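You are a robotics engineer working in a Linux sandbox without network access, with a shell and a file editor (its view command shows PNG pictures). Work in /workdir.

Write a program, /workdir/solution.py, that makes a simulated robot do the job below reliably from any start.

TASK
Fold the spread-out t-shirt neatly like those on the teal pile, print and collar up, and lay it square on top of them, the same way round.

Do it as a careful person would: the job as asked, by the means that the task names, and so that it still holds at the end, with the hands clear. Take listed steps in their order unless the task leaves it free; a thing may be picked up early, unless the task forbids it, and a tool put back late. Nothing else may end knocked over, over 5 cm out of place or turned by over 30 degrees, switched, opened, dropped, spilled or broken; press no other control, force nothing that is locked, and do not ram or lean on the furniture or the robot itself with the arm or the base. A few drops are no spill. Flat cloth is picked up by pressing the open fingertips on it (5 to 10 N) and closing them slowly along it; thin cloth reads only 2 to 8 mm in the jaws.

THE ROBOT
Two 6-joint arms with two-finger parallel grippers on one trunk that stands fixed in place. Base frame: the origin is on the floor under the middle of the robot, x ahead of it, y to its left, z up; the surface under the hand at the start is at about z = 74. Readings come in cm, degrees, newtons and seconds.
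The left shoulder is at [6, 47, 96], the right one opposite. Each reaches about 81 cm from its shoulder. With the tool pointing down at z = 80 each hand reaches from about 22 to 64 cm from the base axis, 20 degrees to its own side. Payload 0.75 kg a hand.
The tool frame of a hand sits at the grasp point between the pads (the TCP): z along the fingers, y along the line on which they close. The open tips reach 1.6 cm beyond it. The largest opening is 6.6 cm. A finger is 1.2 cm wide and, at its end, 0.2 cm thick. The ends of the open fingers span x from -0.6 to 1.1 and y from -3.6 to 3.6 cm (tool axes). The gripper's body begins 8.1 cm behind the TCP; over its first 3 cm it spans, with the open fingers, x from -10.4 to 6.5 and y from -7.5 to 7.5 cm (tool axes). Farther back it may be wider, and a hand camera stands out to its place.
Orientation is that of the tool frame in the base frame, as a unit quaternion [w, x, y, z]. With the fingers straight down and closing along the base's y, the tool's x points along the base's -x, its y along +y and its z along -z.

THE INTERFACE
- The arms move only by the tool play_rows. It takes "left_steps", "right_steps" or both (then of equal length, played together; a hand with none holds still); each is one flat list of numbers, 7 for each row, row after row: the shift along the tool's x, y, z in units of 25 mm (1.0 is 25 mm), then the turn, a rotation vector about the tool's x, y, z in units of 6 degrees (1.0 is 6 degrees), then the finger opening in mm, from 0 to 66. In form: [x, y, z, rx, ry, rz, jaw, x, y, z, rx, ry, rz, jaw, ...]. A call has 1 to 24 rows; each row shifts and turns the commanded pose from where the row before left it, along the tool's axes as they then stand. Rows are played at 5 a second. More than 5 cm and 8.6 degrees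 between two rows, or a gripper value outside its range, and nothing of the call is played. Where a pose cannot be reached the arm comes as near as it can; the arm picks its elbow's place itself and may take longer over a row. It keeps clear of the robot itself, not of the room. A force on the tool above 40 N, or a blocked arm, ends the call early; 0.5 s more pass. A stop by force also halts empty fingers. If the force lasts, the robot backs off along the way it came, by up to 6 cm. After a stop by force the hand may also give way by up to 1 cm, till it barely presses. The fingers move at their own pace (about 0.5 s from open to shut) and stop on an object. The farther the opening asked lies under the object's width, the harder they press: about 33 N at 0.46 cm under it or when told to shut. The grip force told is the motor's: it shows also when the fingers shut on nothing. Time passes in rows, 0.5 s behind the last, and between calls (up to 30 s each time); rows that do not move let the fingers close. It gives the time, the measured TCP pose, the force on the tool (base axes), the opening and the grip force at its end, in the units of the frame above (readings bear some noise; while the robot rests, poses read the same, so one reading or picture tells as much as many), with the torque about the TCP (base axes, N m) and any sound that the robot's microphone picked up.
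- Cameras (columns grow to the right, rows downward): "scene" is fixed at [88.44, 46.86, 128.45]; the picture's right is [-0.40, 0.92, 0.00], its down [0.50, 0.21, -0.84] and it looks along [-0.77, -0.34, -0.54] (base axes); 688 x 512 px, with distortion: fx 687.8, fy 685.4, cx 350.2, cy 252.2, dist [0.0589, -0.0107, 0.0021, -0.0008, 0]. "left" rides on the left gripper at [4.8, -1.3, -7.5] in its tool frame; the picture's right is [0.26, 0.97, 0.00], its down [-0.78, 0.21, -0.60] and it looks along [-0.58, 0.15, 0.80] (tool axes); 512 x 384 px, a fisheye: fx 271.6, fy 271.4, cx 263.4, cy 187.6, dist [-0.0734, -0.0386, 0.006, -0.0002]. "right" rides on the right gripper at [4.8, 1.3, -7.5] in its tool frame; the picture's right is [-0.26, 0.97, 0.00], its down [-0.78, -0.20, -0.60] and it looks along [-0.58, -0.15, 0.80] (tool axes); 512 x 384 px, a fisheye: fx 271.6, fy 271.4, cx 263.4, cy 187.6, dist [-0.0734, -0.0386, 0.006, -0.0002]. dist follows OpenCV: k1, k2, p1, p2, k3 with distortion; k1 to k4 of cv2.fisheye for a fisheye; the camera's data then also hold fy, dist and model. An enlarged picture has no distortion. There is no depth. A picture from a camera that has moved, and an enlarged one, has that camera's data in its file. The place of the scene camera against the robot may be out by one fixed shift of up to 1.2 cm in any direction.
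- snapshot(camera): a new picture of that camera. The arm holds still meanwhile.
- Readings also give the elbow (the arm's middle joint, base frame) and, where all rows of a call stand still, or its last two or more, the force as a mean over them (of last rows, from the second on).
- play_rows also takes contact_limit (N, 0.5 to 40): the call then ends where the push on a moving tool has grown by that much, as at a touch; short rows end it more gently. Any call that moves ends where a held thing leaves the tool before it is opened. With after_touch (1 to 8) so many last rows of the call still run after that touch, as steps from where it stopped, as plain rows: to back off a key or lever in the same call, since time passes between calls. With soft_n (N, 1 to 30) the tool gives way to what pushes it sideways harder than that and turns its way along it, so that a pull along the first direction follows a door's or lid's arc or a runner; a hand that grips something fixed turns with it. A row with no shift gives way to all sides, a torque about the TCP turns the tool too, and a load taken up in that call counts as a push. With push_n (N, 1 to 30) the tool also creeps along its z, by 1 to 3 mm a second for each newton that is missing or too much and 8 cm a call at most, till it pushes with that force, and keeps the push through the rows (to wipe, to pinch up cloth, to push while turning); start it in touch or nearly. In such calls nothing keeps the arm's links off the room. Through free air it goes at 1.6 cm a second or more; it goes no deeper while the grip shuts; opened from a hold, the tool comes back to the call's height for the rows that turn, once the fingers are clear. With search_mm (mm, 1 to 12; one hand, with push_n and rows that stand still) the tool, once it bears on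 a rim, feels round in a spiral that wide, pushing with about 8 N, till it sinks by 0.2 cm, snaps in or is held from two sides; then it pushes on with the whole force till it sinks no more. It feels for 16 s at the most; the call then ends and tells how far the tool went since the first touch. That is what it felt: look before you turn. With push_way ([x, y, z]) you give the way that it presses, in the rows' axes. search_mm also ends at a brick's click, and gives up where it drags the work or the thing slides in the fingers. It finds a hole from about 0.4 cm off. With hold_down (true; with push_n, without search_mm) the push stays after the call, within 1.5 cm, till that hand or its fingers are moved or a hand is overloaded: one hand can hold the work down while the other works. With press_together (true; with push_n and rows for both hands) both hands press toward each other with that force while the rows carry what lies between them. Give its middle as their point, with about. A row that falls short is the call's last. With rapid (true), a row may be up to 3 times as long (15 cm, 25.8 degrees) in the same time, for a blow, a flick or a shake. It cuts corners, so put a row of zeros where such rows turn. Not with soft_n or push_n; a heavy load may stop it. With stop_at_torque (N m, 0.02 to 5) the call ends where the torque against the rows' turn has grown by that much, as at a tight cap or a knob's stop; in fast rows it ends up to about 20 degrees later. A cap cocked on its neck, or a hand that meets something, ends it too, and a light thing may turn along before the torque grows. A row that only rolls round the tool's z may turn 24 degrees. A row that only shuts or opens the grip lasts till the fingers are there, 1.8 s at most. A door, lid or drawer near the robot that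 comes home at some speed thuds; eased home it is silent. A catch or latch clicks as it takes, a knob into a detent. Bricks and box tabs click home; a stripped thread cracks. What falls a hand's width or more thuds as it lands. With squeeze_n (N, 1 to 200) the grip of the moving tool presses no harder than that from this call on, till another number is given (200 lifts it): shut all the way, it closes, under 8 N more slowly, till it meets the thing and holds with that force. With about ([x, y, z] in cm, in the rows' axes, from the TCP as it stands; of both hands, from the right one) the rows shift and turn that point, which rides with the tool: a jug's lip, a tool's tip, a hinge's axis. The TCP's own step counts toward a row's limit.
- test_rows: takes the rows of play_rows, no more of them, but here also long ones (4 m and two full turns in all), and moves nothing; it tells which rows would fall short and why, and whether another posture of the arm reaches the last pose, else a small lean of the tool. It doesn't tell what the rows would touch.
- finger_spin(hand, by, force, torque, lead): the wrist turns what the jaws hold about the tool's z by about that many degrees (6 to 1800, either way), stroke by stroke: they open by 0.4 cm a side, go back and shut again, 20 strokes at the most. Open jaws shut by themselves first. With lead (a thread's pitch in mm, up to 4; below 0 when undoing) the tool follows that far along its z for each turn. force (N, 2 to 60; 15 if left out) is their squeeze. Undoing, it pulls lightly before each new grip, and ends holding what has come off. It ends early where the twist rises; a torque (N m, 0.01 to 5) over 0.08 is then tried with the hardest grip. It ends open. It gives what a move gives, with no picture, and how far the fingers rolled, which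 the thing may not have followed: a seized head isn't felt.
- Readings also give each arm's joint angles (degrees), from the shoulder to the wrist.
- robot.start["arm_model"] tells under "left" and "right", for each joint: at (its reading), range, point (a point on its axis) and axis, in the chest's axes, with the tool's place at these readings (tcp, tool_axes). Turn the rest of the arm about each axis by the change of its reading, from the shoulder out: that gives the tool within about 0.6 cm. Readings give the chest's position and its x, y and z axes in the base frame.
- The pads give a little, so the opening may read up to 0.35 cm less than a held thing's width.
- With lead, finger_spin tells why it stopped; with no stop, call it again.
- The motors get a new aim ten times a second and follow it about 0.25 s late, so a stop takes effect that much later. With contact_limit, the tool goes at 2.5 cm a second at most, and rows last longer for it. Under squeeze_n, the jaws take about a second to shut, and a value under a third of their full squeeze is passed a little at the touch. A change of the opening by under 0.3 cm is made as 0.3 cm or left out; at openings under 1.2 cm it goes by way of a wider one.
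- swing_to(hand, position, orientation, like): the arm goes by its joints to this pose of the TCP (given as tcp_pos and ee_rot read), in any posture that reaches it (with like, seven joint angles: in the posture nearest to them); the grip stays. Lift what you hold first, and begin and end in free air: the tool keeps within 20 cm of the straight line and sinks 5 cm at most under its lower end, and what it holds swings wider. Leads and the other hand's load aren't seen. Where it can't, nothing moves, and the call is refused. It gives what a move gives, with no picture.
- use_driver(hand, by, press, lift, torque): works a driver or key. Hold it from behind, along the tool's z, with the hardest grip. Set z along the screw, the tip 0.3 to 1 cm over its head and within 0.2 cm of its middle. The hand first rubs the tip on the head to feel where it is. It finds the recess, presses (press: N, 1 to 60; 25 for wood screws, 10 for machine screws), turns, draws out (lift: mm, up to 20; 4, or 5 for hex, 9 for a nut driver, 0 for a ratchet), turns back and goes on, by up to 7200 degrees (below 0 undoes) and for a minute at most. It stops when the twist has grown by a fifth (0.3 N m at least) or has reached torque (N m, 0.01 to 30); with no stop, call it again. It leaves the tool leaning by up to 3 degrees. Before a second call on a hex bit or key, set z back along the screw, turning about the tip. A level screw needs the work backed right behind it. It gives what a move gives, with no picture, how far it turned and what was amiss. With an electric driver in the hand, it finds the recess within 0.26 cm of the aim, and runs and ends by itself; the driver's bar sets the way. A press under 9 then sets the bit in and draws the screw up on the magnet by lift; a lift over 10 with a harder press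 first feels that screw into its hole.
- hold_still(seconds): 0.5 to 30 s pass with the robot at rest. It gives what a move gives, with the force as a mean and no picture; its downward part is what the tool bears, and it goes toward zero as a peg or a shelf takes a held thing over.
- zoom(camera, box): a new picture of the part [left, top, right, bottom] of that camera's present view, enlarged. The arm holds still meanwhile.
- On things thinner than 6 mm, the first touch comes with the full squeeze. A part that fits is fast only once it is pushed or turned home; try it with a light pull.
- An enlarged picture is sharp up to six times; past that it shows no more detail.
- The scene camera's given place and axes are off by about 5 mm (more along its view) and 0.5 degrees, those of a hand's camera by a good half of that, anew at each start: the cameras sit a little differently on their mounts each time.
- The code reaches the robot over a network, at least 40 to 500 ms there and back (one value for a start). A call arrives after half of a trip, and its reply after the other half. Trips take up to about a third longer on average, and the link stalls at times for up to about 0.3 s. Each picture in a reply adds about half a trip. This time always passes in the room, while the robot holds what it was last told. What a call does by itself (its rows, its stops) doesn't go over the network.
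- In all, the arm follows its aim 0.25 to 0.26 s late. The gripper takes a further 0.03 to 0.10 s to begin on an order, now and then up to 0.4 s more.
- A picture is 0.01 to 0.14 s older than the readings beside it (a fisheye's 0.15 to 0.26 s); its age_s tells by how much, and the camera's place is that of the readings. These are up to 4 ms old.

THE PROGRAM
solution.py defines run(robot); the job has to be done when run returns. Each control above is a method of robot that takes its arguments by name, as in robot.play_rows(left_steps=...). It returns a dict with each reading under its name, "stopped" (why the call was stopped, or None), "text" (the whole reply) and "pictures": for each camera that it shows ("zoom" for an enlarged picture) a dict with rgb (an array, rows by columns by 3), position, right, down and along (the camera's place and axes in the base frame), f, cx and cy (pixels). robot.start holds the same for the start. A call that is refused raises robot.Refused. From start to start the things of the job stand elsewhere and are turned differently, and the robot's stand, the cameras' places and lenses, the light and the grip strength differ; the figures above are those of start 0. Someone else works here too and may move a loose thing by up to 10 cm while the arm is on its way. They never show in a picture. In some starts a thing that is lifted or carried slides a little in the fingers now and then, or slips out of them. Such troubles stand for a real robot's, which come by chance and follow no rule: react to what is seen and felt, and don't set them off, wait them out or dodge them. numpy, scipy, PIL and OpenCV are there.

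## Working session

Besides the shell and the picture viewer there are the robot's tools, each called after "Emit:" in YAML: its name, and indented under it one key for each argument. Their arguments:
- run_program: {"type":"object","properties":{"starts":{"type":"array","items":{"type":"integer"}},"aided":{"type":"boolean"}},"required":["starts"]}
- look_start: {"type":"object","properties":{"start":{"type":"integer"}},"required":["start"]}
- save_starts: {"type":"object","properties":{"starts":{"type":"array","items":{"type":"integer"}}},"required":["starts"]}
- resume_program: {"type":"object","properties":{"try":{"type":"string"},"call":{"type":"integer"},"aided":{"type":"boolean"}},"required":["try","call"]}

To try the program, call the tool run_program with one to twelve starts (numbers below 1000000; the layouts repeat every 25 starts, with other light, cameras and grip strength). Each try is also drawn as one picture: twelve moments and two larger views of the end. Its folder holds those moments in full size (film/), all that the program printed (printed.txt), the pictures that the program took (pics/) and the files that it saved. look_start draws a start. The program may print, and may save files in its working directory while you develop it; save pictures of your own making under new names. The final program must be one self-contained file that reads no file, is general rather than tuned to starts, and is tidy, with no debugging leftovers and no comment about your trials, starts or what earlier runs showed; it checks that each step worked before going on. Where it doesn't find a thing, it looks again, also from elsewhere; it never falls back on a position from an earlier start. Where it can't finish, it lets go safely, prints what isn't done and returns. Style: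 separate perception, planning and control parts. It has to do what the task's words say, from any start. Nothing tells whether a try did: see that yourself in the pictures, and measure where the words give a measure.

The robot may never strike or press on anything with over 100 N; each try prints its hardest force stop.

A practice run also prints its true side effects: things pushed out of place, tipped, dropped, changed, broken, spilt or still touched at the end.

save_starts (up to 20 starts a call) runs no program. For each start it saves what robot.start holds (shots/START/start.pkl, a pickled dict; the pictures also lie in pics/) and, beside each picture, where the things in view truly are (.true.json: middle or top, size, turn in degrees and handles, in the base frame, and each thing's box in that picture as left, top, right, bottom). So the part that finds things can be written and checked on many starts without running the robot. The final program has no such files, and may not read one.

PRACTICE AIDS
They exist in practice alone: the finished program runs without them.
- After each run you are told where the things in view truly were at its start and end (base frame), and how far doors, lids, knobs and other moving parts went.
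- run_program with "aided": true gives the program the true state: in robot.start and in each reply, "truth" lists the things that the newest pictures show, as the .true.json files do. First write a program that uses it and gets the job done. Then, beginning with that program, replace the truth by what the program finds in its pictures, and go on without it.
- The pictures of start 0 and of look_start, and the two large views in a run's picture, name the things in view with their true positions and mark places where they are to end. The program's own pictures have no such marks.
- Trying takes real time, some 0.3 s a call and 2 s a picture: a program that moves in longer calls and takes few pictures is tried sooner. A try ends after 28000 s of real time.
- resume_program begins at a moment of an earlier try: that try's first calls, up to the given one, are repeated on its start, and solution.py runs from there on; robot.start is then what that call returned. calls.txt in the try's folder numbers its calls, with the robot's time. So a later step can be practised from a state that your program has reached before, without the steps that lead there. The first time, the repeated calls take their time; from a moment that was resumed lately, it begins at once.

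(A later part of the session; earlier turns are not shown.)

View /workdir/pics/ortho.png

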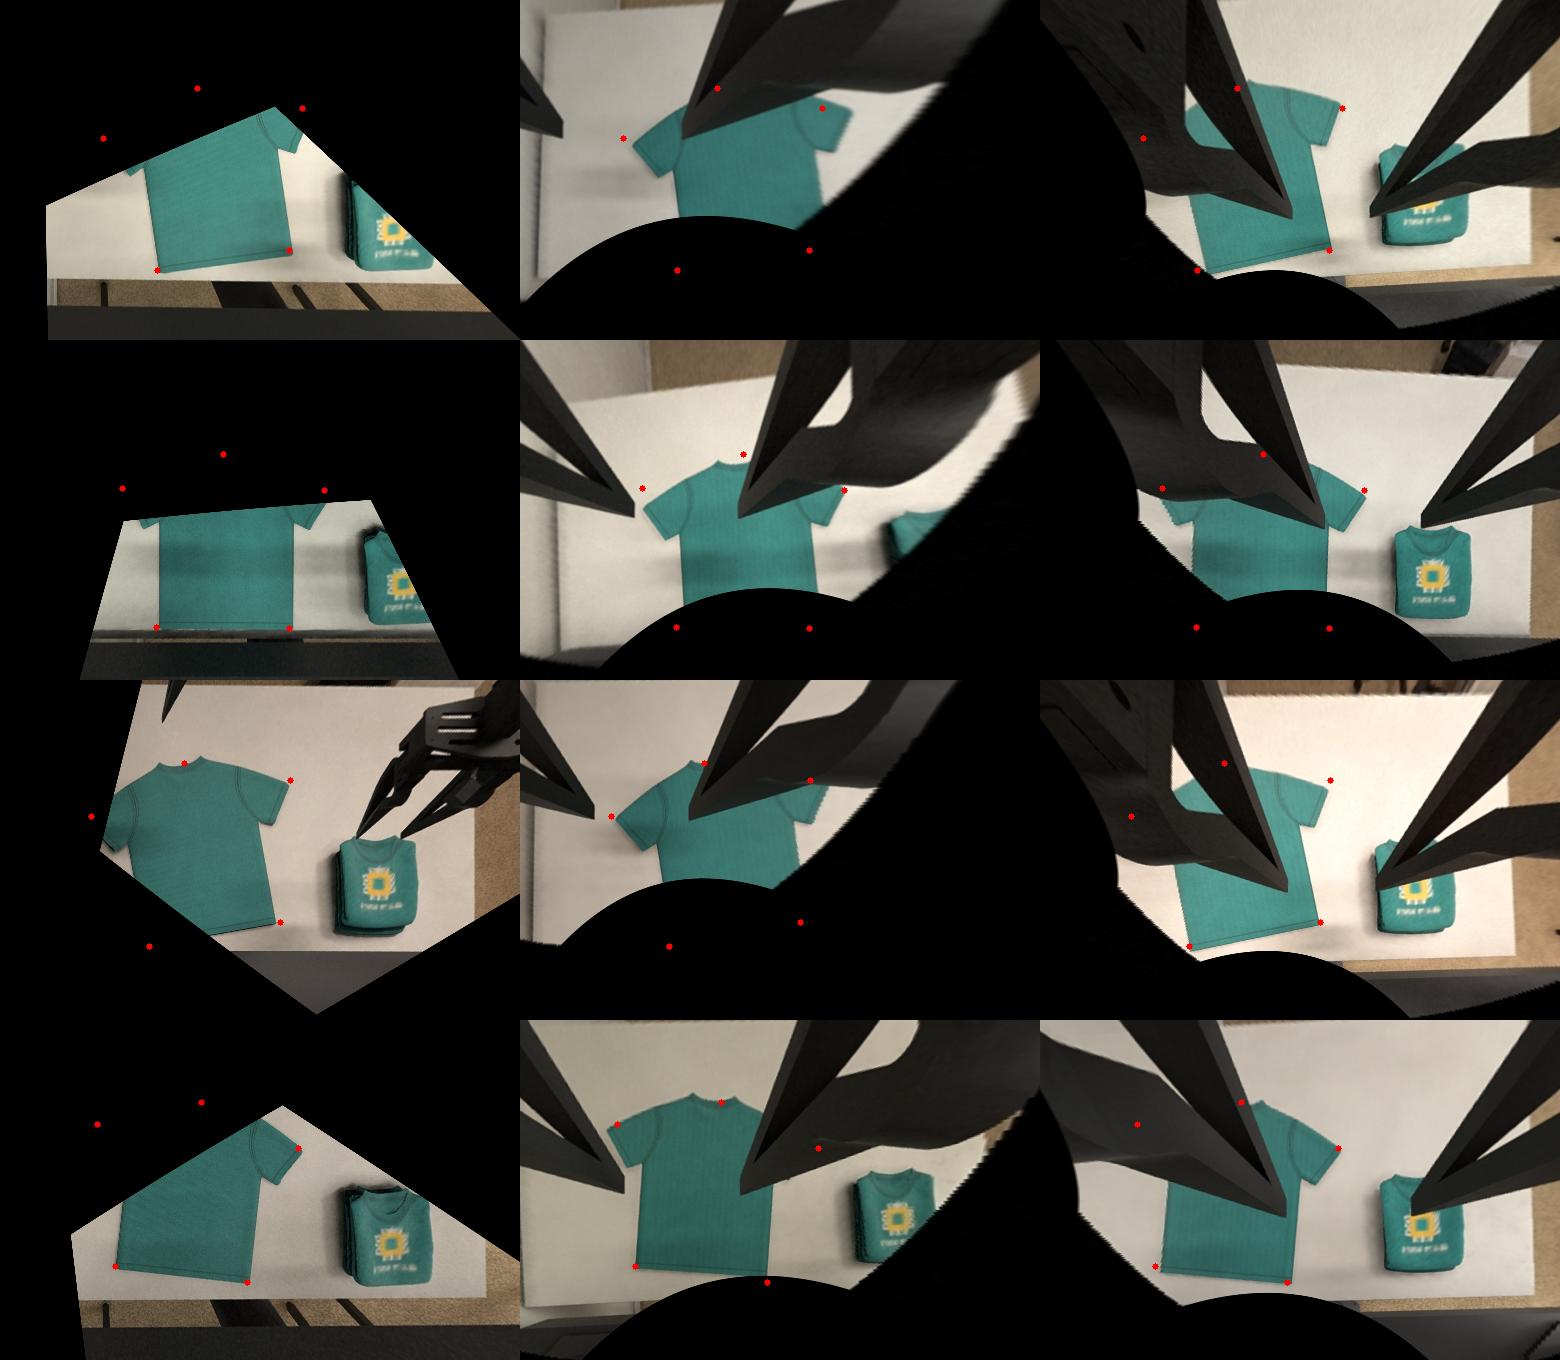

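```bash
cd /workdir/dev && cat > base.py <<'E'
import time
import numpy as np, cv2
from scipy.spatial.transform import Rotation as Rot
HANDS=('left','right')
SH={'left':np.array([6,47,96.]),'right':np.array([6,-47,96.])}
R0=np.diag([-1.,1,-1])
def tool(yaw,tilt=0,roll=0):
    return Rot.from_euler('ZYX',[yaw,-tilt,roll],degrees=True).as_matrix()@R0
def qmat(q): return Rot.from_quat([q[1],q[2],q[3],q[0]]).as_matrix()
def bearing(h,p): return np.degrees(np.arctan2(p[1]-SH[h][1],p[0]-SH[h][0]))
class Ctl:
    def __init__(s,robot):
        s.robot=robot; s.r=robot.start; s.t0=time.time(); s.n=0
        s.p={h:np.array(s.r[h+'_tcp_pos'],float) for h in HANDS}
        s.R={h:qmat(s.r[h+'_ee_rot']) for h in HANDS}
        s.j={h:s.r[h+'_opening']*10 for h in HANDS}
        s.j={h:min(66,s.j[h]) for h in HANDS}
    def meas(s,h): return np.array(s.r[h+'_tcp_pos']),qmat(s.r[h+'_ee_rot'])
    def sync(s,h): s.p[h],s.R[h]=s.meas(h)
    def log(s,tag,hs=HANDS):
        r=s.r
        o=f"[{s.n} t={r['time_s']:.1f} real={time.time()-s.t0:.0f}] {tag} stop={r['stopped']}"
        for h in hs:
            p,R=s.meas(h); e=np.degrees(Rot.from_matrix(R@s.R[h].T).as_rotvec())
            o+=f"\n    {h[0]} p={p.round(2)} dp={(p-s.p[h]).round(2)} dR={e.round(1)} F={r[h+'_force']} op={r[h+'_opening']} g={r[h+'_grasp_force']} q={r[h+'_joint angles']}"
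        print(o,flush=True)
    def play(s,seq,tag='',**kw):
        n=len(next(iter(seq.values())))
        for a in range(0,n,24):
            args={}
            for h,poses in seq.items():
                rows=[]
                for p,R,j in poses[a:a+24]:
                    rows+=list(s.R[h].T@(p-s.p[h])/2.5)+list(np.degrees(Rot.from_matrix(s.R[h].T@R).as_rotvec())/6)+[float(np.clip(j,0,66))]
                    s.p[h],s.R[h],s.j[h]=np.array(p,float),R,j
                args[h+'_steps']=[float(v) for v in rows]
            s.r=s.robot.play_rows(**args,**kw); s.n+=1
            s.log(tag,list(seq))
        return s.r
    def way(s,ways,step=3.5,turn=8,rest=0,nmin=1,tag='',**kw):
        """ways: hand -> list of (p,R,jaw), same number for each hand"""
        seq={h:[] for h in ways}
        cur={h:(s.p[h],s.R[h],s.j[h]) for h in ways}
        for k in range(len(next(iter(ways.values())))):
            nx={}
            for h in ways:
                p,R,j=ways[h][k]; c=cur[h]
                nx[h]=(c[0] if p is None else np.array(p,float),c[1] if R is None else R,c[2] if j is None else j)
            rv={h:Rot.from_matrix(cur[h][1].T@nx[h][1]).as_rotvec() for h in ways}
            n=max([nmin]+[int(np.ceil(max(np.linalg.norm(nx[h][0]-cur[h][0])/step,np.degrees(np.linalg.norm(rv[h]))/turn))) for h in ways])
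            for i in range(1,n+1):
                u=i/n
                for h in ways:
                    seq[h].append((cur[h][0]*(1-u)+nx[h][0]*u,cur[h][1]@Rot.from_rotvec(rv[h]*u).as_matrix(),cur[h][2]*(1-u)+nx[h][2]*u))
            cur=nx
        for h in ways: seq[h]+=[cur[h]]*rest
        return s.play(seq,tag,**kw)
    def go(s,h,p=None,R=None,j=None,**kw): return s.way({h:[(p,R,j)]},**kw)
    def snap(s,cam):
        r=s.robot.snapshot(camera=cam); s.n+=1; s.last=r
        print(f"[{s.n}] snap {cam} real={time.time()-s.t0:.0f}",flush=True)
        return r['pictures'][cam]
def shirt_truth(r):
    t=r['truth']
    if isinstance(t,dict): t=t['things']
    return [x for x in t if 'own_corners' in x][0]
E
cat > e1.py <<'E'
def run(robot):
    c=Ctl(robot); print(robot.start['truth'])
    T=shirt_truth(robot.start); oc=np.array(T['own_corners'])
    c.log('start')
    for i in range(2):
        r=c.way({h:[(None,None,None)] for h in HANDS},tag='zero',nmin=2)
    print(r['text']); print(r.keys(), r['pictures'].keys())
    hem=(oc[0]+oc[1])/2; u=np.array(T['neck'])-hem; u[2]=0; u/=np.linalg.norm(u); v=np.array([-u[1],u[0],0])
    yaw=np.degrees(np.arctan2(u[1],u[0]))
    g=hem+u*20+v*14
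    R=tool(yaw)
    c.go('left',[g[0],g[1],80],R,40,tag='above',rest=2)
    c.snap('left')
    r=c.go('left',[g[0],g[1],77],tag='near',rest=2,step=1)
    r=c.go('left',[g[0],g[1],74],tag='touch',step=.5,contact_limit=5)
    print(r['text']); c.sync('left')
    r=c.go('left',tag='push',nmin=6,push_n=7)
    print(r['text']); c.sync('left')
    c.snap('left')
    r=c.go('left',j=0,tag='close',nmin=10,rest=3,push_n=7)
    print(r['text']); c.sync('left')
    c.snap('left');c.snap('scene')
    r=c.go('left',c.p['left']+[0,0,6],tag='lift',step=1.5,rest=2)
    c.snap('left');c.snap('scene')
    g2=hem+u*20+v*5
    r=c.go('left',[g2[0],g2[1],81],tag='over',step=1.5,rest=1)
    c.snap('scene')
    r=c.go('left',[g2[0],g2[1],77],tag='down',step=1.5,rest=1)
    c.snap('scene')
    r=c.go('left',j=30,tag='open',nmin=2,rest=2)
    r=c.go('left',c.p['left']+[0,0,15],tag='up',rest=2)
    c.snap('scene'); print(c.last.get('truth'))
E
cat base.py e1.py > ../solution.py
```

```text
(no output)
```

Emit:
run_program:
  starts: [0]
  aided: true

```text
start 0: the program ran to its end; ended at 28 s after 21 calls; force stops 0; side effects: none; picture: runs/003_start0/film.png
truly, at the start (base frame, cm): spread teal t-shirt middle [47.7, 17.6, 74.2], its own corners (two of the hem, then the upper outer ends) [[27.3, -2.3, 74.2], [22.4, 30.6, 74.2], [55.3, 44.2, 74.3], [62.8, -5.7, 74.3]], the middle of its top edge [67.8, 20.6, 74.2], 100% lying open; folded teal t-shirt middle [38.1, -22.5, 77.1], turned -89.0 degrees; folded teal t-shirt middle [38.0, -23.3, 75.0], turned -91.0 degrees
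truly, at the end (base frame, cm): spread teal t-shirt middle [47.2, 17.5, 74.5], its own corners (two of the hem, then the upper outer ends) [[27.1, 0.3, 74.2], [28.9, 32.6, 74.3], [46.5, 36.6, 74.1], [62.0, -3.6, 74.3]], the middle of its top edge [66.6, 22.7, 74.2], 84% lying open; folded teal t-shirt middle [38.1, -22.5, 77.1], turned -89.0 degrees; folded teal t-shirt middle [38.0, -23.3, 75.0], turned -91.0 degrees
_mean force: [-1.42, -0.06, 8.35]
left_moment: [0.04, 0.09, -0.04]
left_opening: 0.45
left_grasp_force: 0.6
left_joint angles: [23.4, 31.2, 0.0, 108.0, 0.1, 39.0, 32.0]
left_elbow: [24.89, 38.8, 118.59]
right_tcp_pos: [28.79, 0.17, 94.43]
right_ee_rot: [-0.004, -0.002, 1.0, -0.008]
right_force: [0.4, 0.5, -0.3]
right_mean force: [0.08, 0.48, -0.01]
right_moment: [-0.04, -0.02, -0.07]
right_opening: 6.61
right_grasp_force: 0.2
right_joint angles: [64.2, 37.0, 0.0, 56.7, 0.1, 87.3, 63.9]
right_elbow: [15.9, -26.51, 116.39]
left joints allow a turn about the tool's z of: [200.0, -140.0]
chest position: [-0.01, 0.01, 96.01]
chest axes: [[1.0, 0.0, 0.0001], [0.0, 1.0, 0.0001], [-0.0001, -0.0001, 1.0]]
stopped in row 9 (left hand): the held thing left the tool; the commanded pose is now the measured one
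[10] snap left real=90
[11] snap scene real=95
[12 t=18.7 real=118] lift stop=None
    l p=[43.06 30.93 81.04] dp=[-0.41  0.21 -0.82] dR=[0.8 1.  0.2] F=[-0.9, 0.4, -3.6] op=0.32 g=33.1 q=[23.6, 24.2, 0.0, 107.4, -0.4, 47.9, 32.7]
[13] snap left real=121
[14] snap scene real=125
[15 t=21.4 real=154] over stop=None
    l p=[43.84 22.26 81.04] dp=[-0.05  0.2   0.04] dR=[ 0.5 -0.2  0.1] F=[-4.0, 2.0, 0.3] op=0.32 g=32.7 q=[33.5, 30.7, 0.0, 95.7, -0.9, 52.0, 42.8]
[16] snap scene real=158
[17 t=23.2 real=173] down stop=None
    l p=[44.21 22.02 77.46] dp=[ 0.32 -0.04  0.46] dR=[ 0.2 -0.7  0. ] F=[1.3, -0.6, 1.1] op=0.32 g=32.8 q=[33.5, 35.3, 0.0, 95.6, -1.0, 46.9, 42.8]
[18] snap scene real=177
[19 t=25.2 real=193] open stop=None
    l p=[44.18 22.01 77.38] dp=[ 0.29 -0.05  0.38] dR=[ 0.2 -0.6 -0.1] F=[1.1, -0.7, 1.2] op=3.01 g=0.1 q=[33.5, 35.3, 0.0, 95.7, -0.8, 46.7, 42.5]
[20 t=27.3 real=207] up stop=None
    l p=[43.71 22.42 90.74] dp=[-0.18  0.36 -1.26] dR=[1.2 0.9 0. ] F=[0.5, -0.3, -3.0] op=3.01 g=0.2 q=[33.4, 22.3, 0.0, 88.8, -0.9, 68.6, 42.5]
[21] snap scene real=209
[{'name': 'spread teal t-shirt', 'centre': [47.2, 17.5, 74.5], 'corners': [[67.1, 28.4, 74.3], [28.9, 32.6, 74.3], [27.1, 0.3, 74.2], [61.1, -4.5, 74.3]], 'top_z': 77.7, 'own_corners': [[27.1, 0.3, 74.2], [28.9, 32.6, 74.3], [46.5, 36.6, 74.1], [62.0, -3.6, 74.3]], 'lies_open': 0.84, 'neck': [66.6, 22.7, 74.2]}, {'name': 'folded teal t-shirt', 'centre': [38.1, -22.5, 77.1], 'size': [18.9, 22.9, 2.1], 'yaw': -89.0, 'tilt': 0, 'foot_top_z': [76.1, 78.2]}, {'name': 'folded teal t-shirt', 'centre': [38.0, -23.3, 75.0], 'size': [18.9, 22.9, 2.1], 'yaw': -91.0, 'tilt': 0, 'foot_top_z': [73.8, 76.2]}]
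```

```bash
cd /workdir/runs/003_start0; ls . film pics; cat calls.txt | cut -c1-200; grep -v -E '^(left|right|chest|time_s)[_ :]' printed.txt | cut -c1-400 | head -60; sed -n 10,32p printed.txt
```

```text
.:
calls.txt
film
film.png
pics
printed.txt
solution.py

film:
00_0s.png
01_5s.png
02_11s.png
03_11s.png
04_16s.png
05_17s.png
06_19s.png
07_22s.png
08_23s.png
09_23s.png
10_27s.png
11_28s.png

pics:
000_left.json
000_left.png
000_right.json
000_right.png
000_scene.json
000_scene.png
005_left.json
005_left.png
010_left.json
010_left.png
013_left.json
013_left.png
014_scene.json
014_scene.png
016_left.json
016_left.png
017_scene.json
017_scene.png
019_scene.json
019_scene.png
021_scene.json
021_scene.png
024_scene.json
024_scene.png
1 1.0 s play_rows
2 2.1 s play_rows
3 5.0 s play_rows
4 5.2 s snapshot
5 7.0 s play_rows
6 8.8 s play_rows
7 10.7 s play_rows
8 10.9 s snapshot
9 16.2 s play_rows
10 16.4 s snapshot
11 16.7 s snapshot
12 18.7 s play_rows
13 18.9 s snapshot
14 19.2 s snapshot
15 21.4 s play_rows
16 21.6 s snapshot
17 23.2 s play_rows
18 23.4 s snapshot
19 25.2 s play_rows
20 27.3 s play_rows
21 27.5 s snapshot
[{'name': 'spread teal t-shirt', 'centre': [47.7, 17.6, 74.2], 'corners': [[62.8, -5.7, 74.3], [55.3, 44.2, 74.3], [22.4, 30.6, 74.2], [27.3, -2.3, 74.2]], 'top_z': 74.9, 'own_corners': [[27.3, -2.3, 74.2], [22.4, 30.6, 74.2], [55.3, 44.2, 74.3], [62.8, -5.7, 74.3]], 'lies_open': 1.0, 'neck': [67.8, 20.6, 74.2]}, {'name': 'folded teal t-shirt', 'centre': [38.1, -22.5, 77.1], 'size': [18.9, 22.9, 2
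[0 t=0.0 real=0] start stop=None
    l p=[ 43.12  39.77 107.1 ] dp=[0. 0. 0.] dR=[0. 0. 0.] F=[0.7, 0.1, 0.5] op=6.61 g=0.1 q=[11.0, 4.2, 0.0, 82.7, 0.0, 94.0, 10.9]
    r p=[28.77  0.17 94.43] dp=[0. 0. 0.] dR=[0. 0. 0.] F=[-0.3, -0.1, -0.5] op=6.61 g=0.0 q=[64.2, 37.0, 0.0, 56.7, 0.0, 87.3, 63.9]
[1 t=1.0 real=1] zero stop=None
    l p=[ 43.11  39.78 107.1 ] dp=[-0.01  0.01  0.  ] dR=[ 0.  -0.   0.1] F=[1.9, -0.6, -0.3] op=6.61 g=0.1 q=[11.0, 4.2, 0.0, 82.7, -0.1, 94.0, 10.9]
    r p=[28.77  0.18 94.43] dp=[0.   0.01 0.  ] dR=[0. 0. 0.] F=[0.5, 0.3, 0.0] op=6.61 g=0.0 q=[64.2, 37.0, 0.0, 56.7, 0.0, 87.3, 63.9]
[2 t=2.1 real=2] zero stop=None
    l p=[ 43.11  39.78 107.09] dp=[-0.01  0.01 -0.01] dR=[ 0.  -0.   0.1] F=[2.1, 0.3, 0.2] op=6.61 g=0.1 q=[11.0, 4.2, 0.0, 82.8, -0.1, 93.9, 10.9]
    r p=[28.77  0.18 94.43] dp=[0.   0.01 0.  ] dR=[0. 0. 0.] F=[-0.4, 0.4, 1.0] op=6.61 g=0.1 q=[64.2, 37.0, 0.0, 56.7, 0.0, 87.3, 63.9]
dict_keys(['stopped', 'text', 'time_s', 'left_tcp_pos', 'left_ee_rot', 'left_force', 'left_mean force', 'left_moment', 'left_opening', 'left_grasp_force', 'left_joint angles', 'left_elbow', 'right_tcp_pos', 'right_ee_rot', 'right_force', 'right_mean force', 'right_moment', 'right_opening', 'right_grasp_force', 'right_joint angles', 'right_elbow', "left joints allow a turn about the tool's z of", "
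[3 t=5.0 real=4] above stop=None
    l p=[43.06 31.19 80.52] dp=[0.51 0.23 0.52] dR=[-0.1 -0.7  0.3] F=[0.0, -0.3, 1.5] op=3.99 g=0.0 q=[23.2, 24.7, 0.0, 107.8, -0.3, 46.9, 32.2]
[4] snap left real=6
[5 t=7.0 real=7] near stop=None
    l p=[43.06 31.05 77.57] dp=[0.51 0.09 0.57] dR=[-0.1 -0.7  0.3] F=[0.8, 0.2, 2.4] op=3.99 g=0.1 q=[23.4, 28.7, 0.0, 108.2, -0.3, 42.4, 32.4]
[6 t=8.8 real=16] touch stop=stopped in row 5 (left hand): the force on the tool changed by as much as was asked; the commanded pose now lies on the row's line, as far along as the tool got
    l p=[43.1  31.02 75.92] dp=[0.55 0.06 1.92] dR=[-0.1 -0.7  0.3] F=[0.0, -0.8, 3.0] op=4.03 g=0.6 q=[23.4, 31.1, 0.0, 108.2, -0.3, 40.0, 32.5]
stopped in row 5 (left hand): the force on the tool changed by as much as was asked; the commanded pose now lies on the row's line, as far along as the tool got
[7 t=10.7 real=32] push stop=None
    l p=[43.22 30.95 75.89] dp=[ 0.12 -0.07 -0.03] dR=[-0.2 -0.4 -0.1] F=[-3.3, 0.2, 10.7] op=3.95 g=0.1 q=[23.4, 31.1, 0.0, 108.2, -0.3, 39.7, 32.3]
[8] snap left real=36
[9 t=16.2 real=85] close stop=stopped in row 9 (left hand): the held thing left the tool; the commanded pose is now the measured one
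    l p=[43.47 30.72 75.86] dp=[ 0.25 -0.23 -0.03] dR=[-0.5 -0.6 -0. ] F=[1.3, 0.4, 5.7] op=0.45 g=0.6 q=[23.4, 31.2, 0.0, 108.0, 0.1, 39.0, 32.0]
stopped in row 9 (left hand): the held thing left the tool; the commanded pose is now the measured one
[10] snap left real=90
[11] snap scene real=95
[12 t=18.7 real=118] lift stop=None
    l p=[43.06 30.93 81.04] dp=[-0.41  0.21 -0.82] dR=[0.8 1.  0.2] F=[-0.9, 0.4, -3.6] op=0.32 g=33.1 q=[23.6, 24.2, 0.0, 107.4, -0.4, 47.9, 32.7]
[13] snap left real=121
[14] snap scene real=125
[15 t=21.4 real=154] over stop=None
    l p=[43.84 22.26 81.04] dp=[-0.05  0.2   0.04] dR=[ 0.5 -0.2  0.1] F=[-4.0, 2.0, 0.3] op=0.32 g=32.7 q=[33.5, 30.7, 0.0, 95.7, -0.9, 52.0, 42.8]
[16] snap scene real=158
[17 t=23.2 real=173] down stop=None
    l p=[44.21 22.02 77.46] dp=[ 0.32 -0.04  0.46] dR=[ 0.2 -0.7  0. ] F=[1.3, -0.6, 1.1] op=0.32 g=32.8 q=[33.5, 35.3, 0.0, 95.6, -1.0, 46.9, 42.8]
[18] snap scene real=177
[19 t=25.2 real=193] open stop=None
    l p=[44.18 22.01 77.38] dp=[ 0.29 -0.05  0.38] dR=[ 0.2 -0.6 -0.1] F=[1.1, -0.7, 1.2] op=3.01 g=0.1 q=[33.5, 35.3, 0.0, 95.7, -0.8, 46.7, 42.5]
[20 t=27.3 real=207] up stop=None
    l p=[43.71 22.42 90.74] dp=[-0.18  0.36 -1.26] dR=[1.2 0.9 0. ] F=[0.5, -0.3, -3.0] op=3.01 g=0.2 q=[33.4, 22.3, 0.0, 88.8, -0.9, 68.6, 42.5]
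[21] snap scene real=209
[{'name': 'spread teal t-shirt', 'centre': [47.2, 17.5, 74.5], 'corners': [[67.1, 28.4, 74.3], [28.9, 32.6, 74.3], [27.1, 0.3, 74.2], [61.1, -4.5, 74.3]], 'top_z': 77.7, 'own_corners': [[27.1, 0.3, 74.2], [28.9, 32.6, 74.3], [46.5, 36.6, 74.1], [62.0, -3.6, 74.3]], 'lies_open': 0.84, 'neck': [66.6, 22.7, 74.2]}, {'name': 'folded teal t-shirt', 'centre': [38.1, -22.5, 77.1], 'size': [18.9, 22.9, 2.
    r p=[28.77  0.18 94.43] dp=[0.   0.01 0.  ] dR=[0. 0. 0.] F=[-0.4, 0.4, 1.0] op=6.61 g=0.1 q=[64.2, 37.0, 0.0, 56.7, 0.0, 87.3, 63.9]
time_s: 2.1
left_tcp_pos: [43.11, 39.78, 107.09]
left_ee_rot: [-0.008, 0.0, 1.0, 0.002]
left_force: [2.1, 0.3, 0.2]
left_mean force: [1.48, -0.07, 1.06]
left_moment: [-0.05, 0.07, 0.01]
left_opening: 6.61
left_grasp_force: 0.1
left_joint angles: [11.0, 4.2, 0.0, 82.8, -0.1, 93.9, 10.9]
left_elbow: [14.01, 45.41, 125.48]
right_tcp_pos: [28.77, 0.18, 94.43]
right_ee_rot: [-0.004, -0.002, 1.0, -0.008]
right_force: [-0.4, 0.4, 1.0]
right_mean force: [0.15, 0.71, -0.03]
right_moment: [-0.02, -0.04, 0.01]
right_opening: 6.61
right_grasp_force: 0.1
right_joint angles: [64.2, 37.0, 0.0, 56.7, 0.0, 87.3, 63.9]
right_elbow: [15.89, -26.4, 116.4]
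left joints allow a turn about the tool's z of: [180.0, -160.0]
right joints allow a turn about the tool's z of: [110.0, -240.0]
chest position: [-0.0, 0.01, 96.01]
```

View /workdir/runs/003_start0/film.png

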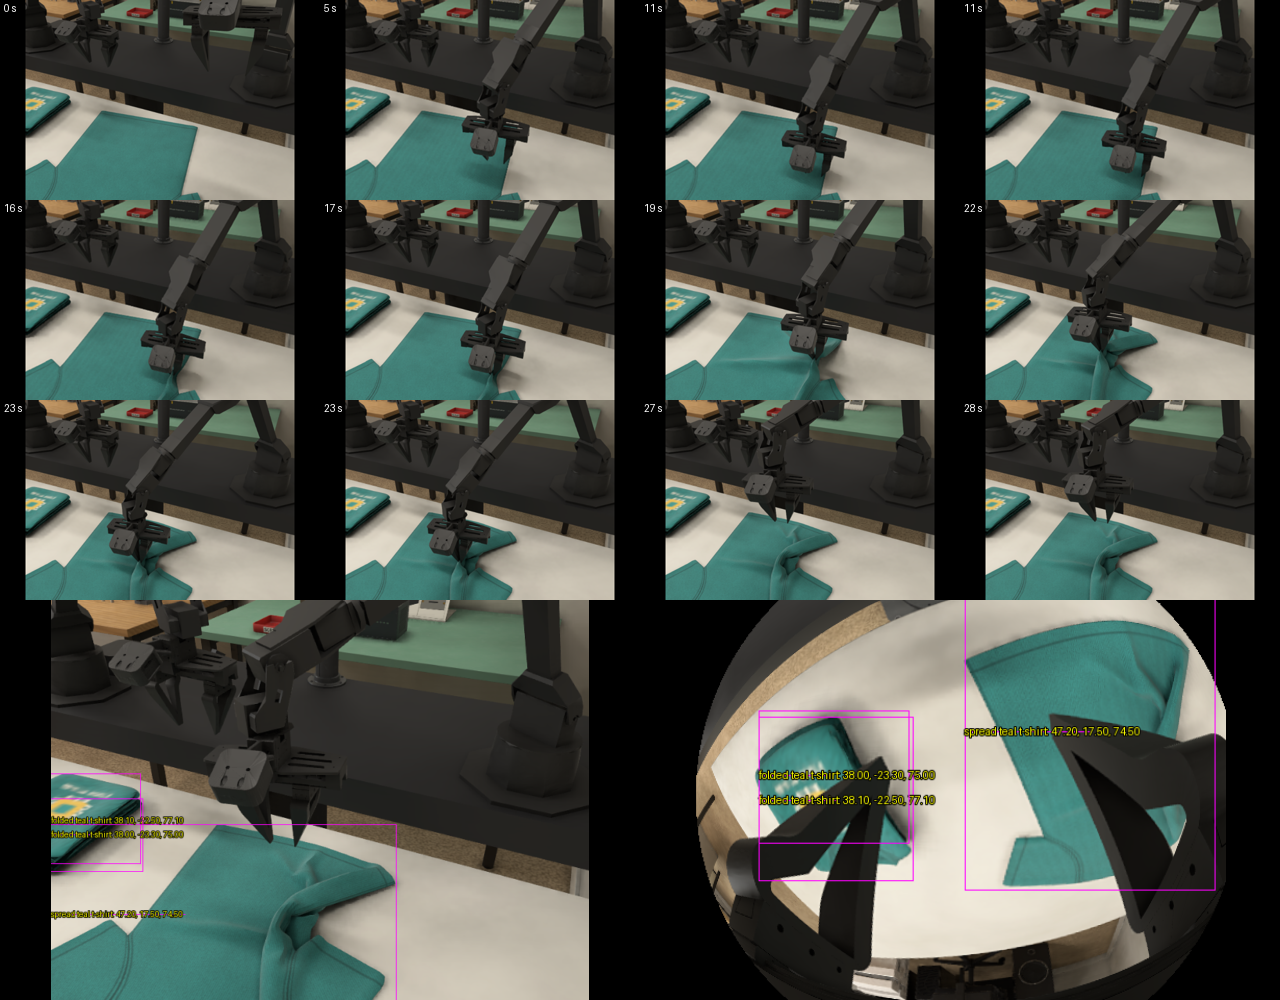

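```bash
cd /workdir/dev && cat > sheet.py <<'E'
import sys,glob,cv2,numpy as np,os
def sheet(files,out,cols=3,w=512):
    ims=[]
    for f in files:
        im=cv2.imread(f); im=cv2.resize(im,(w,w*3//4),interpolation=cv2.INTER_AREA)
        cv2.putText(im,os.path.basename(f)[:-4],(4,16),0,.55,(0,255,255),2); ims.append(im)
    while len(ims)%cols: ims.append(ims[0]*0)
    cv2.imwrite(out,np.vstack([np.hstack(ims[i:i+cols]) for i in range(0,len(ims),cols)]))
if __name__=='__main__':
    sheet(sys.argv[3:],'/workdir/pics/s.png',int(sys.argv[1]),int(sys.argv[2]))
E
cd ../runs/003_start0/pics; python3 /workdir/dev/sheet.py 3 512 005_left.png 010_left.png 013_left.png 016_left.png 017_scene.png 024_scene.png
```

```text
(no output)
```

View /workdir/pics/s.png

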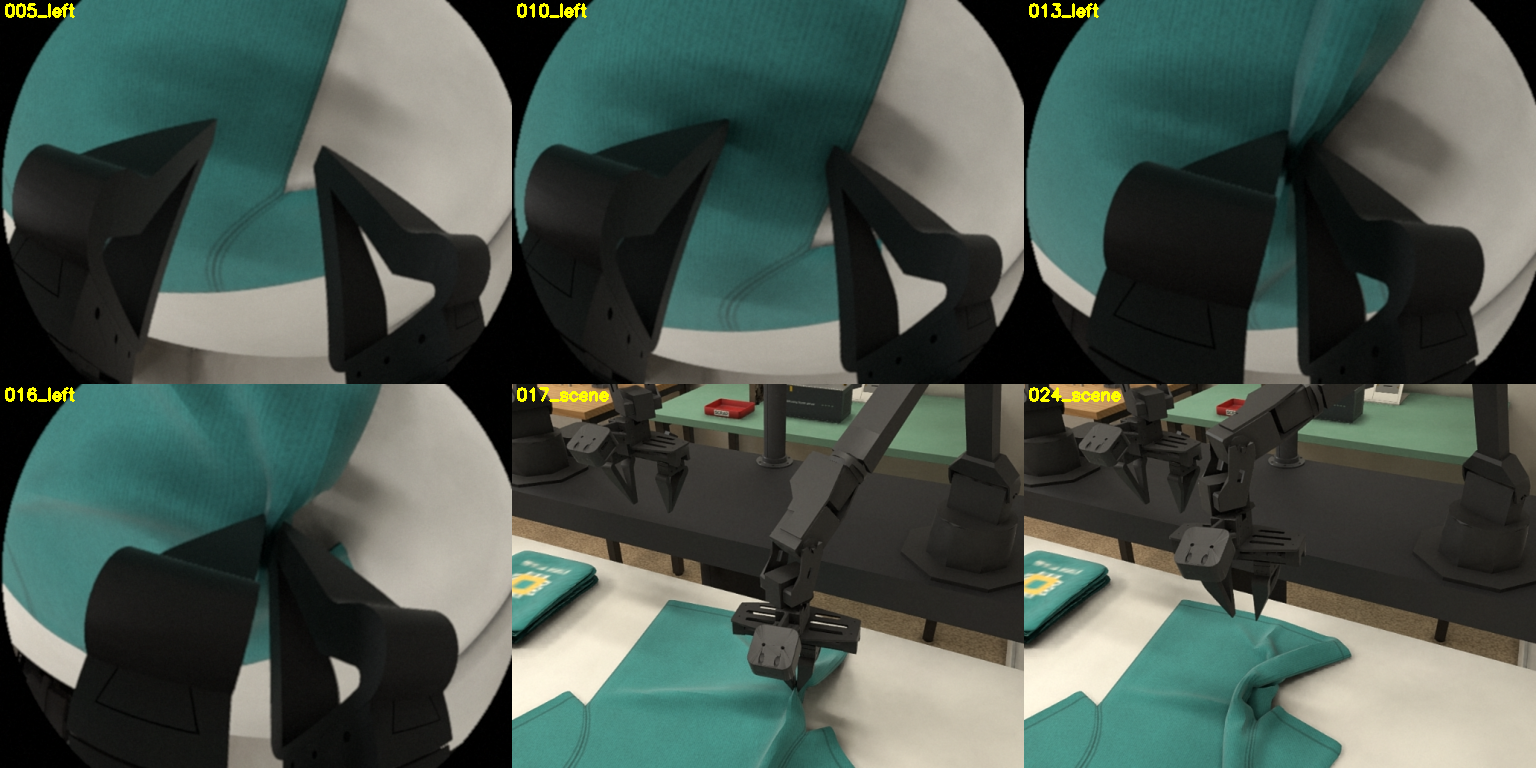

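```bash
cd /workdir/dev && which gcc g++ cc clang; python3 -c "import numba" ; python3 -c "import mujoco"; python3 -c "import matplotlib"; cat > base.py <<'E'
import time, pickle
import numpy as np, cv2
from scipy.spatial.transform import Rotation as Rot
HANDS=('left','right')
SH={'left':np.array([6,47,96.]),'right':np.array([6,-47,96.])}
R0=np.diag([-1.,1,-1])
TIP=1.6
def tool(yaw,tilt=0,roll=0):
    return Rot.from_euler('ZYX',[yaw,-tilt,roll],degrees=True).as_matrix()@R0
def qmat(q): return Rot.from_quat([q[1],q[2],q[3],q[0]]).as_matrix()
def bearing(h,p): return np.degrees(np.arctan2(p[1]-SH[h][1],p[0]-SH[h][0]))
def wdist(h,p,R): return np.linalg.norm(np.asarray(p)-21.6*R[:,2]-SH[h])
def lean(h,p,R,lim=58.5,axis=None):
    """lean R outwards as little as needed"""
    b=np.radians(bearing(h,p)); ax=np.array([np.sin(b),-np.cos(b),0])
    if axis is not None: ax=axis*np.sign(axis@ax)
    for t in np.arange(0,56,1.):
        Q=Rot.from_rotvec(ax*np.radians(t)).as_matrix()@R
        if wdist(h,p,Q)<=lim: break
    return Q
def P(xy,z): return np.array([xy[0],xy[1],z],float)
class Ctl:
    """poses are those of the fingertips"""
    def __init__(s,robot):
        s.robot=robot; s.r=robot.start; s.t0=time.time(); s.n=0; s.p={}; s.R={}; s.shots=[]
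        for h in HANDS: s.sync(h)
        s.j={h:min(66,s.r[h+'_opening']*10) for h in HANDS}
        for h in HANDS:
            if s.r[h+'_grasp_force']>10: s.j[h]=0
    def meas(s,h):
        R=qmat(s.r[h+'_ee_rot']); return np.array(s.r[h+'_tcp_pos'])+TIP*R[:,2],R
    def sync(s,h): s.p[h],s.R[h]=s.meas(h)
    def log(s,tag,hs=HANDS):
        r=s.r
        o=f"[{s.n} t={r['time_s']:.1f} real={time.time()-s.t0:.0f}] {tag} {r['stopped'] or ''}"
        for h in hs:
            p,R=s.meas(h); e=np.degrees(Rot.from_matrix(R@s.R[h].T).as_rotvec())
            o+=f"\n    {h[0]} p={p.round(1)} dp={(p-s.p[h]).round(1)} dR={e.round(1)} F={r.get(h+'_mean force',r[h+'_force'])} op={r[h+'_opening']} g={r[h+'_grasp_force']} q={[int(v) for v in r[h+'_joint angles']]}"
        print(o,flush=True)
    def play(s,seq,tag='',**kw):
        n=len(next(iter(seq.values()))); a=0; tries=0
        while a<n:
            args={}
            for h,poses in seq.items():
                rows=[]; todo=list(poses[a:a+24])
                for p,R,j in todo:
                    d=s.R[h].T@((p-TIP*R[:,2])-(s.p[h]-TIP*s.R[h][:,2])); w=np.degrees(Rot.from_matrix(s.R[h].T@R).as_rotvec())
                    d*=min(1,4.95/max(np.linalg.norm(d),1e-9)); w*=min(1,8.5/max(np.linalg.norm(w),1e-9))
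                    rows+=list(d/2.5)+list(w/6)+[float(np.clip(j,0,66))]
                    t=s.p[h]-TIP*s.R[h][:,2]+s.R[h]@d; s.R[h]=s.R[h]@Rot.from_rotvec(np.radians(w)).as_matrix()
                    s.p[h]=t+TIP*s.R[h][:,2]; s.j[h]=j
                args[h+'_steps']=[float(v) for v in rows]
            s.r=s.robot.play_rows(**args,**kw); s.n+=1
            s.log(tag,list(seq))
            st=s.r['stopped']
            if st:
                for h in seq: s.sync(h)
                if 'left the tool' in st and tries<4:
                    a+=int(st.split('row ')[1].split()[0].strip(':,'))-1; tries+=1; continue
                break
            if 'push_n' in kw:
                for h in seq: s.sync(h)
            a+=24
        return s.r
    def way(s,ways,step=4.5,turn=8,rest=0,nmin=1,tag='',**kw):
        seq={h:[] for h in ways}
        cur={h:(s.p[h],s.R[h],s.j[h]) for h in ways}
        for k in range(len(next(iter(ways.values())))):
            nx={}
            for h in ways:
                p,R,j=ways[h][k]; c=cur[h]
                nx[h]=(c[0] if p is None else np.array(p,float),c[1] if R is None else R,c[2] if j is None else j)
            rv={h:Rot.from_matrix(cur[h][1].T@nx[h][1]).as_rotvec() for h in ways}
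            n=max([nmin]+[int(np.ceil(max(np.linalg.norm(nx[h][0]-cur[h][0])/step,np.degrees(np.linalg.norm(rv[h]))/turn))) for h in ways])
            for i in range(1,n+1):
                u=i/n
                for h in ways:
                    seq[h].append((cur[h][0]*(1-u)+nx[h][0]*u,cur[h][1]@Rot.from_rotvec(rv[h]*u).as_matrix(),cur[h][2]*(1-u)+nx[h][2]*u))
            cur=nx
        for h in ways: seq[h]+=[cur[h]]*rest
        return s.play(seq,tag,**kw)
    def go(s,h,p=None,R=None,j=None,**kw): return s.way({h:[(p,R,j)]},**kw)
    def snap(s,cam):
        r=s.robot.snapshot(camera=cam); s.n+=1; s.r=r
        print(f"[{s.n}] snap {cam} real={time.time()-s.t0:.0f}",flush=True)
        return r['pictures'][cam]
def things(r):
    t=r['truth']
    return t['things'] if isinstance(t,dict) else t
def shirt_truth(r): return [x for x in things(r) if 'own_corners' in x][0]
class Frame:
    def __init__(s,o,yaw):
        s.o=np.array(o[:2],float); s.yaw=yaw; a=np.radians(yaw); s.u=np.array([np.cos(a),np.sin(a)]); s.v=np.array([-np.sin(a),np.cos(a)])
    def __call__(s,u,v,z=None):
        p=s.o+u*s.u+v*s.v
        return p if z is None else P(p,z)
    def inv(s,p): d=np.asarray(p)[...,:2]-s.o; return np.stack([d@s.u,d@s.v],-1)
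def flat_frame(T):
    oc=np.array(T['own_corners']); hem=(oc[0]+oc[1])/2; u=np.array(T['neck'])-hem
    return Frame(hem,np.degrees(np.arctan2(u[1],u[0])))
def report(c,F):
    T=shirt_truth(c.r); print('TRUE',F.inv(np.array(T['own_corners']+[T['neck']])).round(1).tolist(),'z',[p[2] for p in T['own_corners']+[T['neck']]],'top',T['top_z'],'open',T.get('lies_open'))
    return T
def press(c,G,depth=1.5):
    """G: hand->(xy,R,jaw)"""
    c.way({h:[(P(g[0],82),g[1],g[2]),(P(g[0],76.2),None,None)] for h,g in G.items()},tag='hover')
    e={h:(c.meas(h)[0]-c.p[h])*[1,1,0] for h in G}
    c.way({h:[(P(g[0],74.3-depth)-e[h],None,None)] for h,g in G.items()},step=.9,rest=2,tag='press')
def close(c,hs,n=8):
    c.way({h:[(c.p[h]+[0,0,.1],None,0)] for h in hs},nmin=n,rest=1,tag='close')
def look(c,y):
    c.way({'left':[(c.p['left']+[0,0,6],None,None),(P((28,y+3),111),tool(0,-8),66)],'right':[(c.p['right']+[0,0,6],None,None),(P((40,-25),100),tool(50,15),66)]},tag='look',rest=1)
    c.snap('left'); c.snap('right'); c.snap('scene')
E
cat > e2.py <<'E'
def run(robot):
    c=Ctl(robot); T=shirt_truth(robot.start); F=flat_frame(T)
    var={41.2:'V1',42.5:'V3',45.2:'V2'}[T['centre'][0]]; print(var)
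    G=Frame((18,2),0)
    pts={'left':(28,-2),'right':(7,-12)}
    RR={h:lean(h,G(*q,74),tool(bearing(h,G(*q)))) for h,q in pts.items()}
    RR['right']=lean('right',F(*pts['right'],74),tool(bearing('right',G(*pts['right']))))
    press(c,{h:(F(*q),RR[h],20) for h,q in pts.items()},1.2)
    c.way({h:[(c.p[h]+G(*q,0)-F(*q,0),None,None)] for h,q in pts.items()},step=1.2,rest=1,tag='drag')
    look(c,2); T=report(c,G); F=flat_frame(T); print(F.o,F.yaw)
    vf=-9.3
    if var=='V1': g={'left':(2.5,-14.6,0,30),'right':(31,-20.5,-25,30)}
    if var=='V2': g={'left':(2.5,-15.6,0,40),'right':(31,-22,-25,40)}
    if var=='V3': g={'left':(3,-15.3,-90,30),'right':(31,-21.5,65,30)}
    if var!='V3': g['right']=g['right'][:2]+(25,g['right'][3])
    else: g['right']=g['right'][:2]+(115,g['right'][3])
    Rg={h:tool(F.yaw+q[2]) for h,q in g.items()}
    press(c,{h:(F(q[0],q[1]),Rg[h],q[3]) for h,q in g.items()},1.5)
    c.snap('left'); c.snap('right')
    close(c,HANDS)
    c.snap('left'); c.snap('right')
    seq={h:[] for h in g}
    for h,q in g.items():
        d=q[1]-vf
        for a in np.linspace(0,np.pi,17)[1:]:
            z=75+abs(d)*.8*np.sin(a)+1.0*a/np.pi
            p=F(q[0],vf+d*np.cos(a),z)
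            R=tool(F.yaw+q[2]) if h=='left' else tool(F.yaw+q[2]-50*a/np.pi*0)
            seq[h].append((p,lean(h,p,R),0))
    c.way({h:s[:8] for h,s in seq.items()},tag='fold1'); c.snap('scene')
    c.way({h:s[8:] for h,s in seq.items()},tag='fold2'); c.snap('scene')
    c.way({h:[(None,None,25)] for h in g},tag='open',rest=1)
    look(c,2); report(c,F)
E
cat base.py e2.py > ../solution.py
```

```text
which: no gcc in (/usr/local/sbin:/usr/local/bin:/usr/sbin:/usr/bin:/sbin:/bin)
which: no g++ in (/usr/local/sbin:/usr/local/bin:/usr/sbin:/usr/bin:/sbin:/bin)
which: no cc in (/usr/local/sbin:/usr/local/bin:/usr/sbin:/usr/bin:/sbin:/bin)
which: no clang in (/usr/local/sbin:/usr/local/bin:/usr/sbin:/usr/bin:/sbin:/bin)
Traceback (most recent call last):
  File "<string>", line 1, in <module>
    import numba
ModuleNotFoundError: No module named 'numba'
Traceback (most recent call last):
  File "<string>", line 1, in <module>
    import matplotlib
ModuleNotFoundError: No module named 'matplotlib'
```

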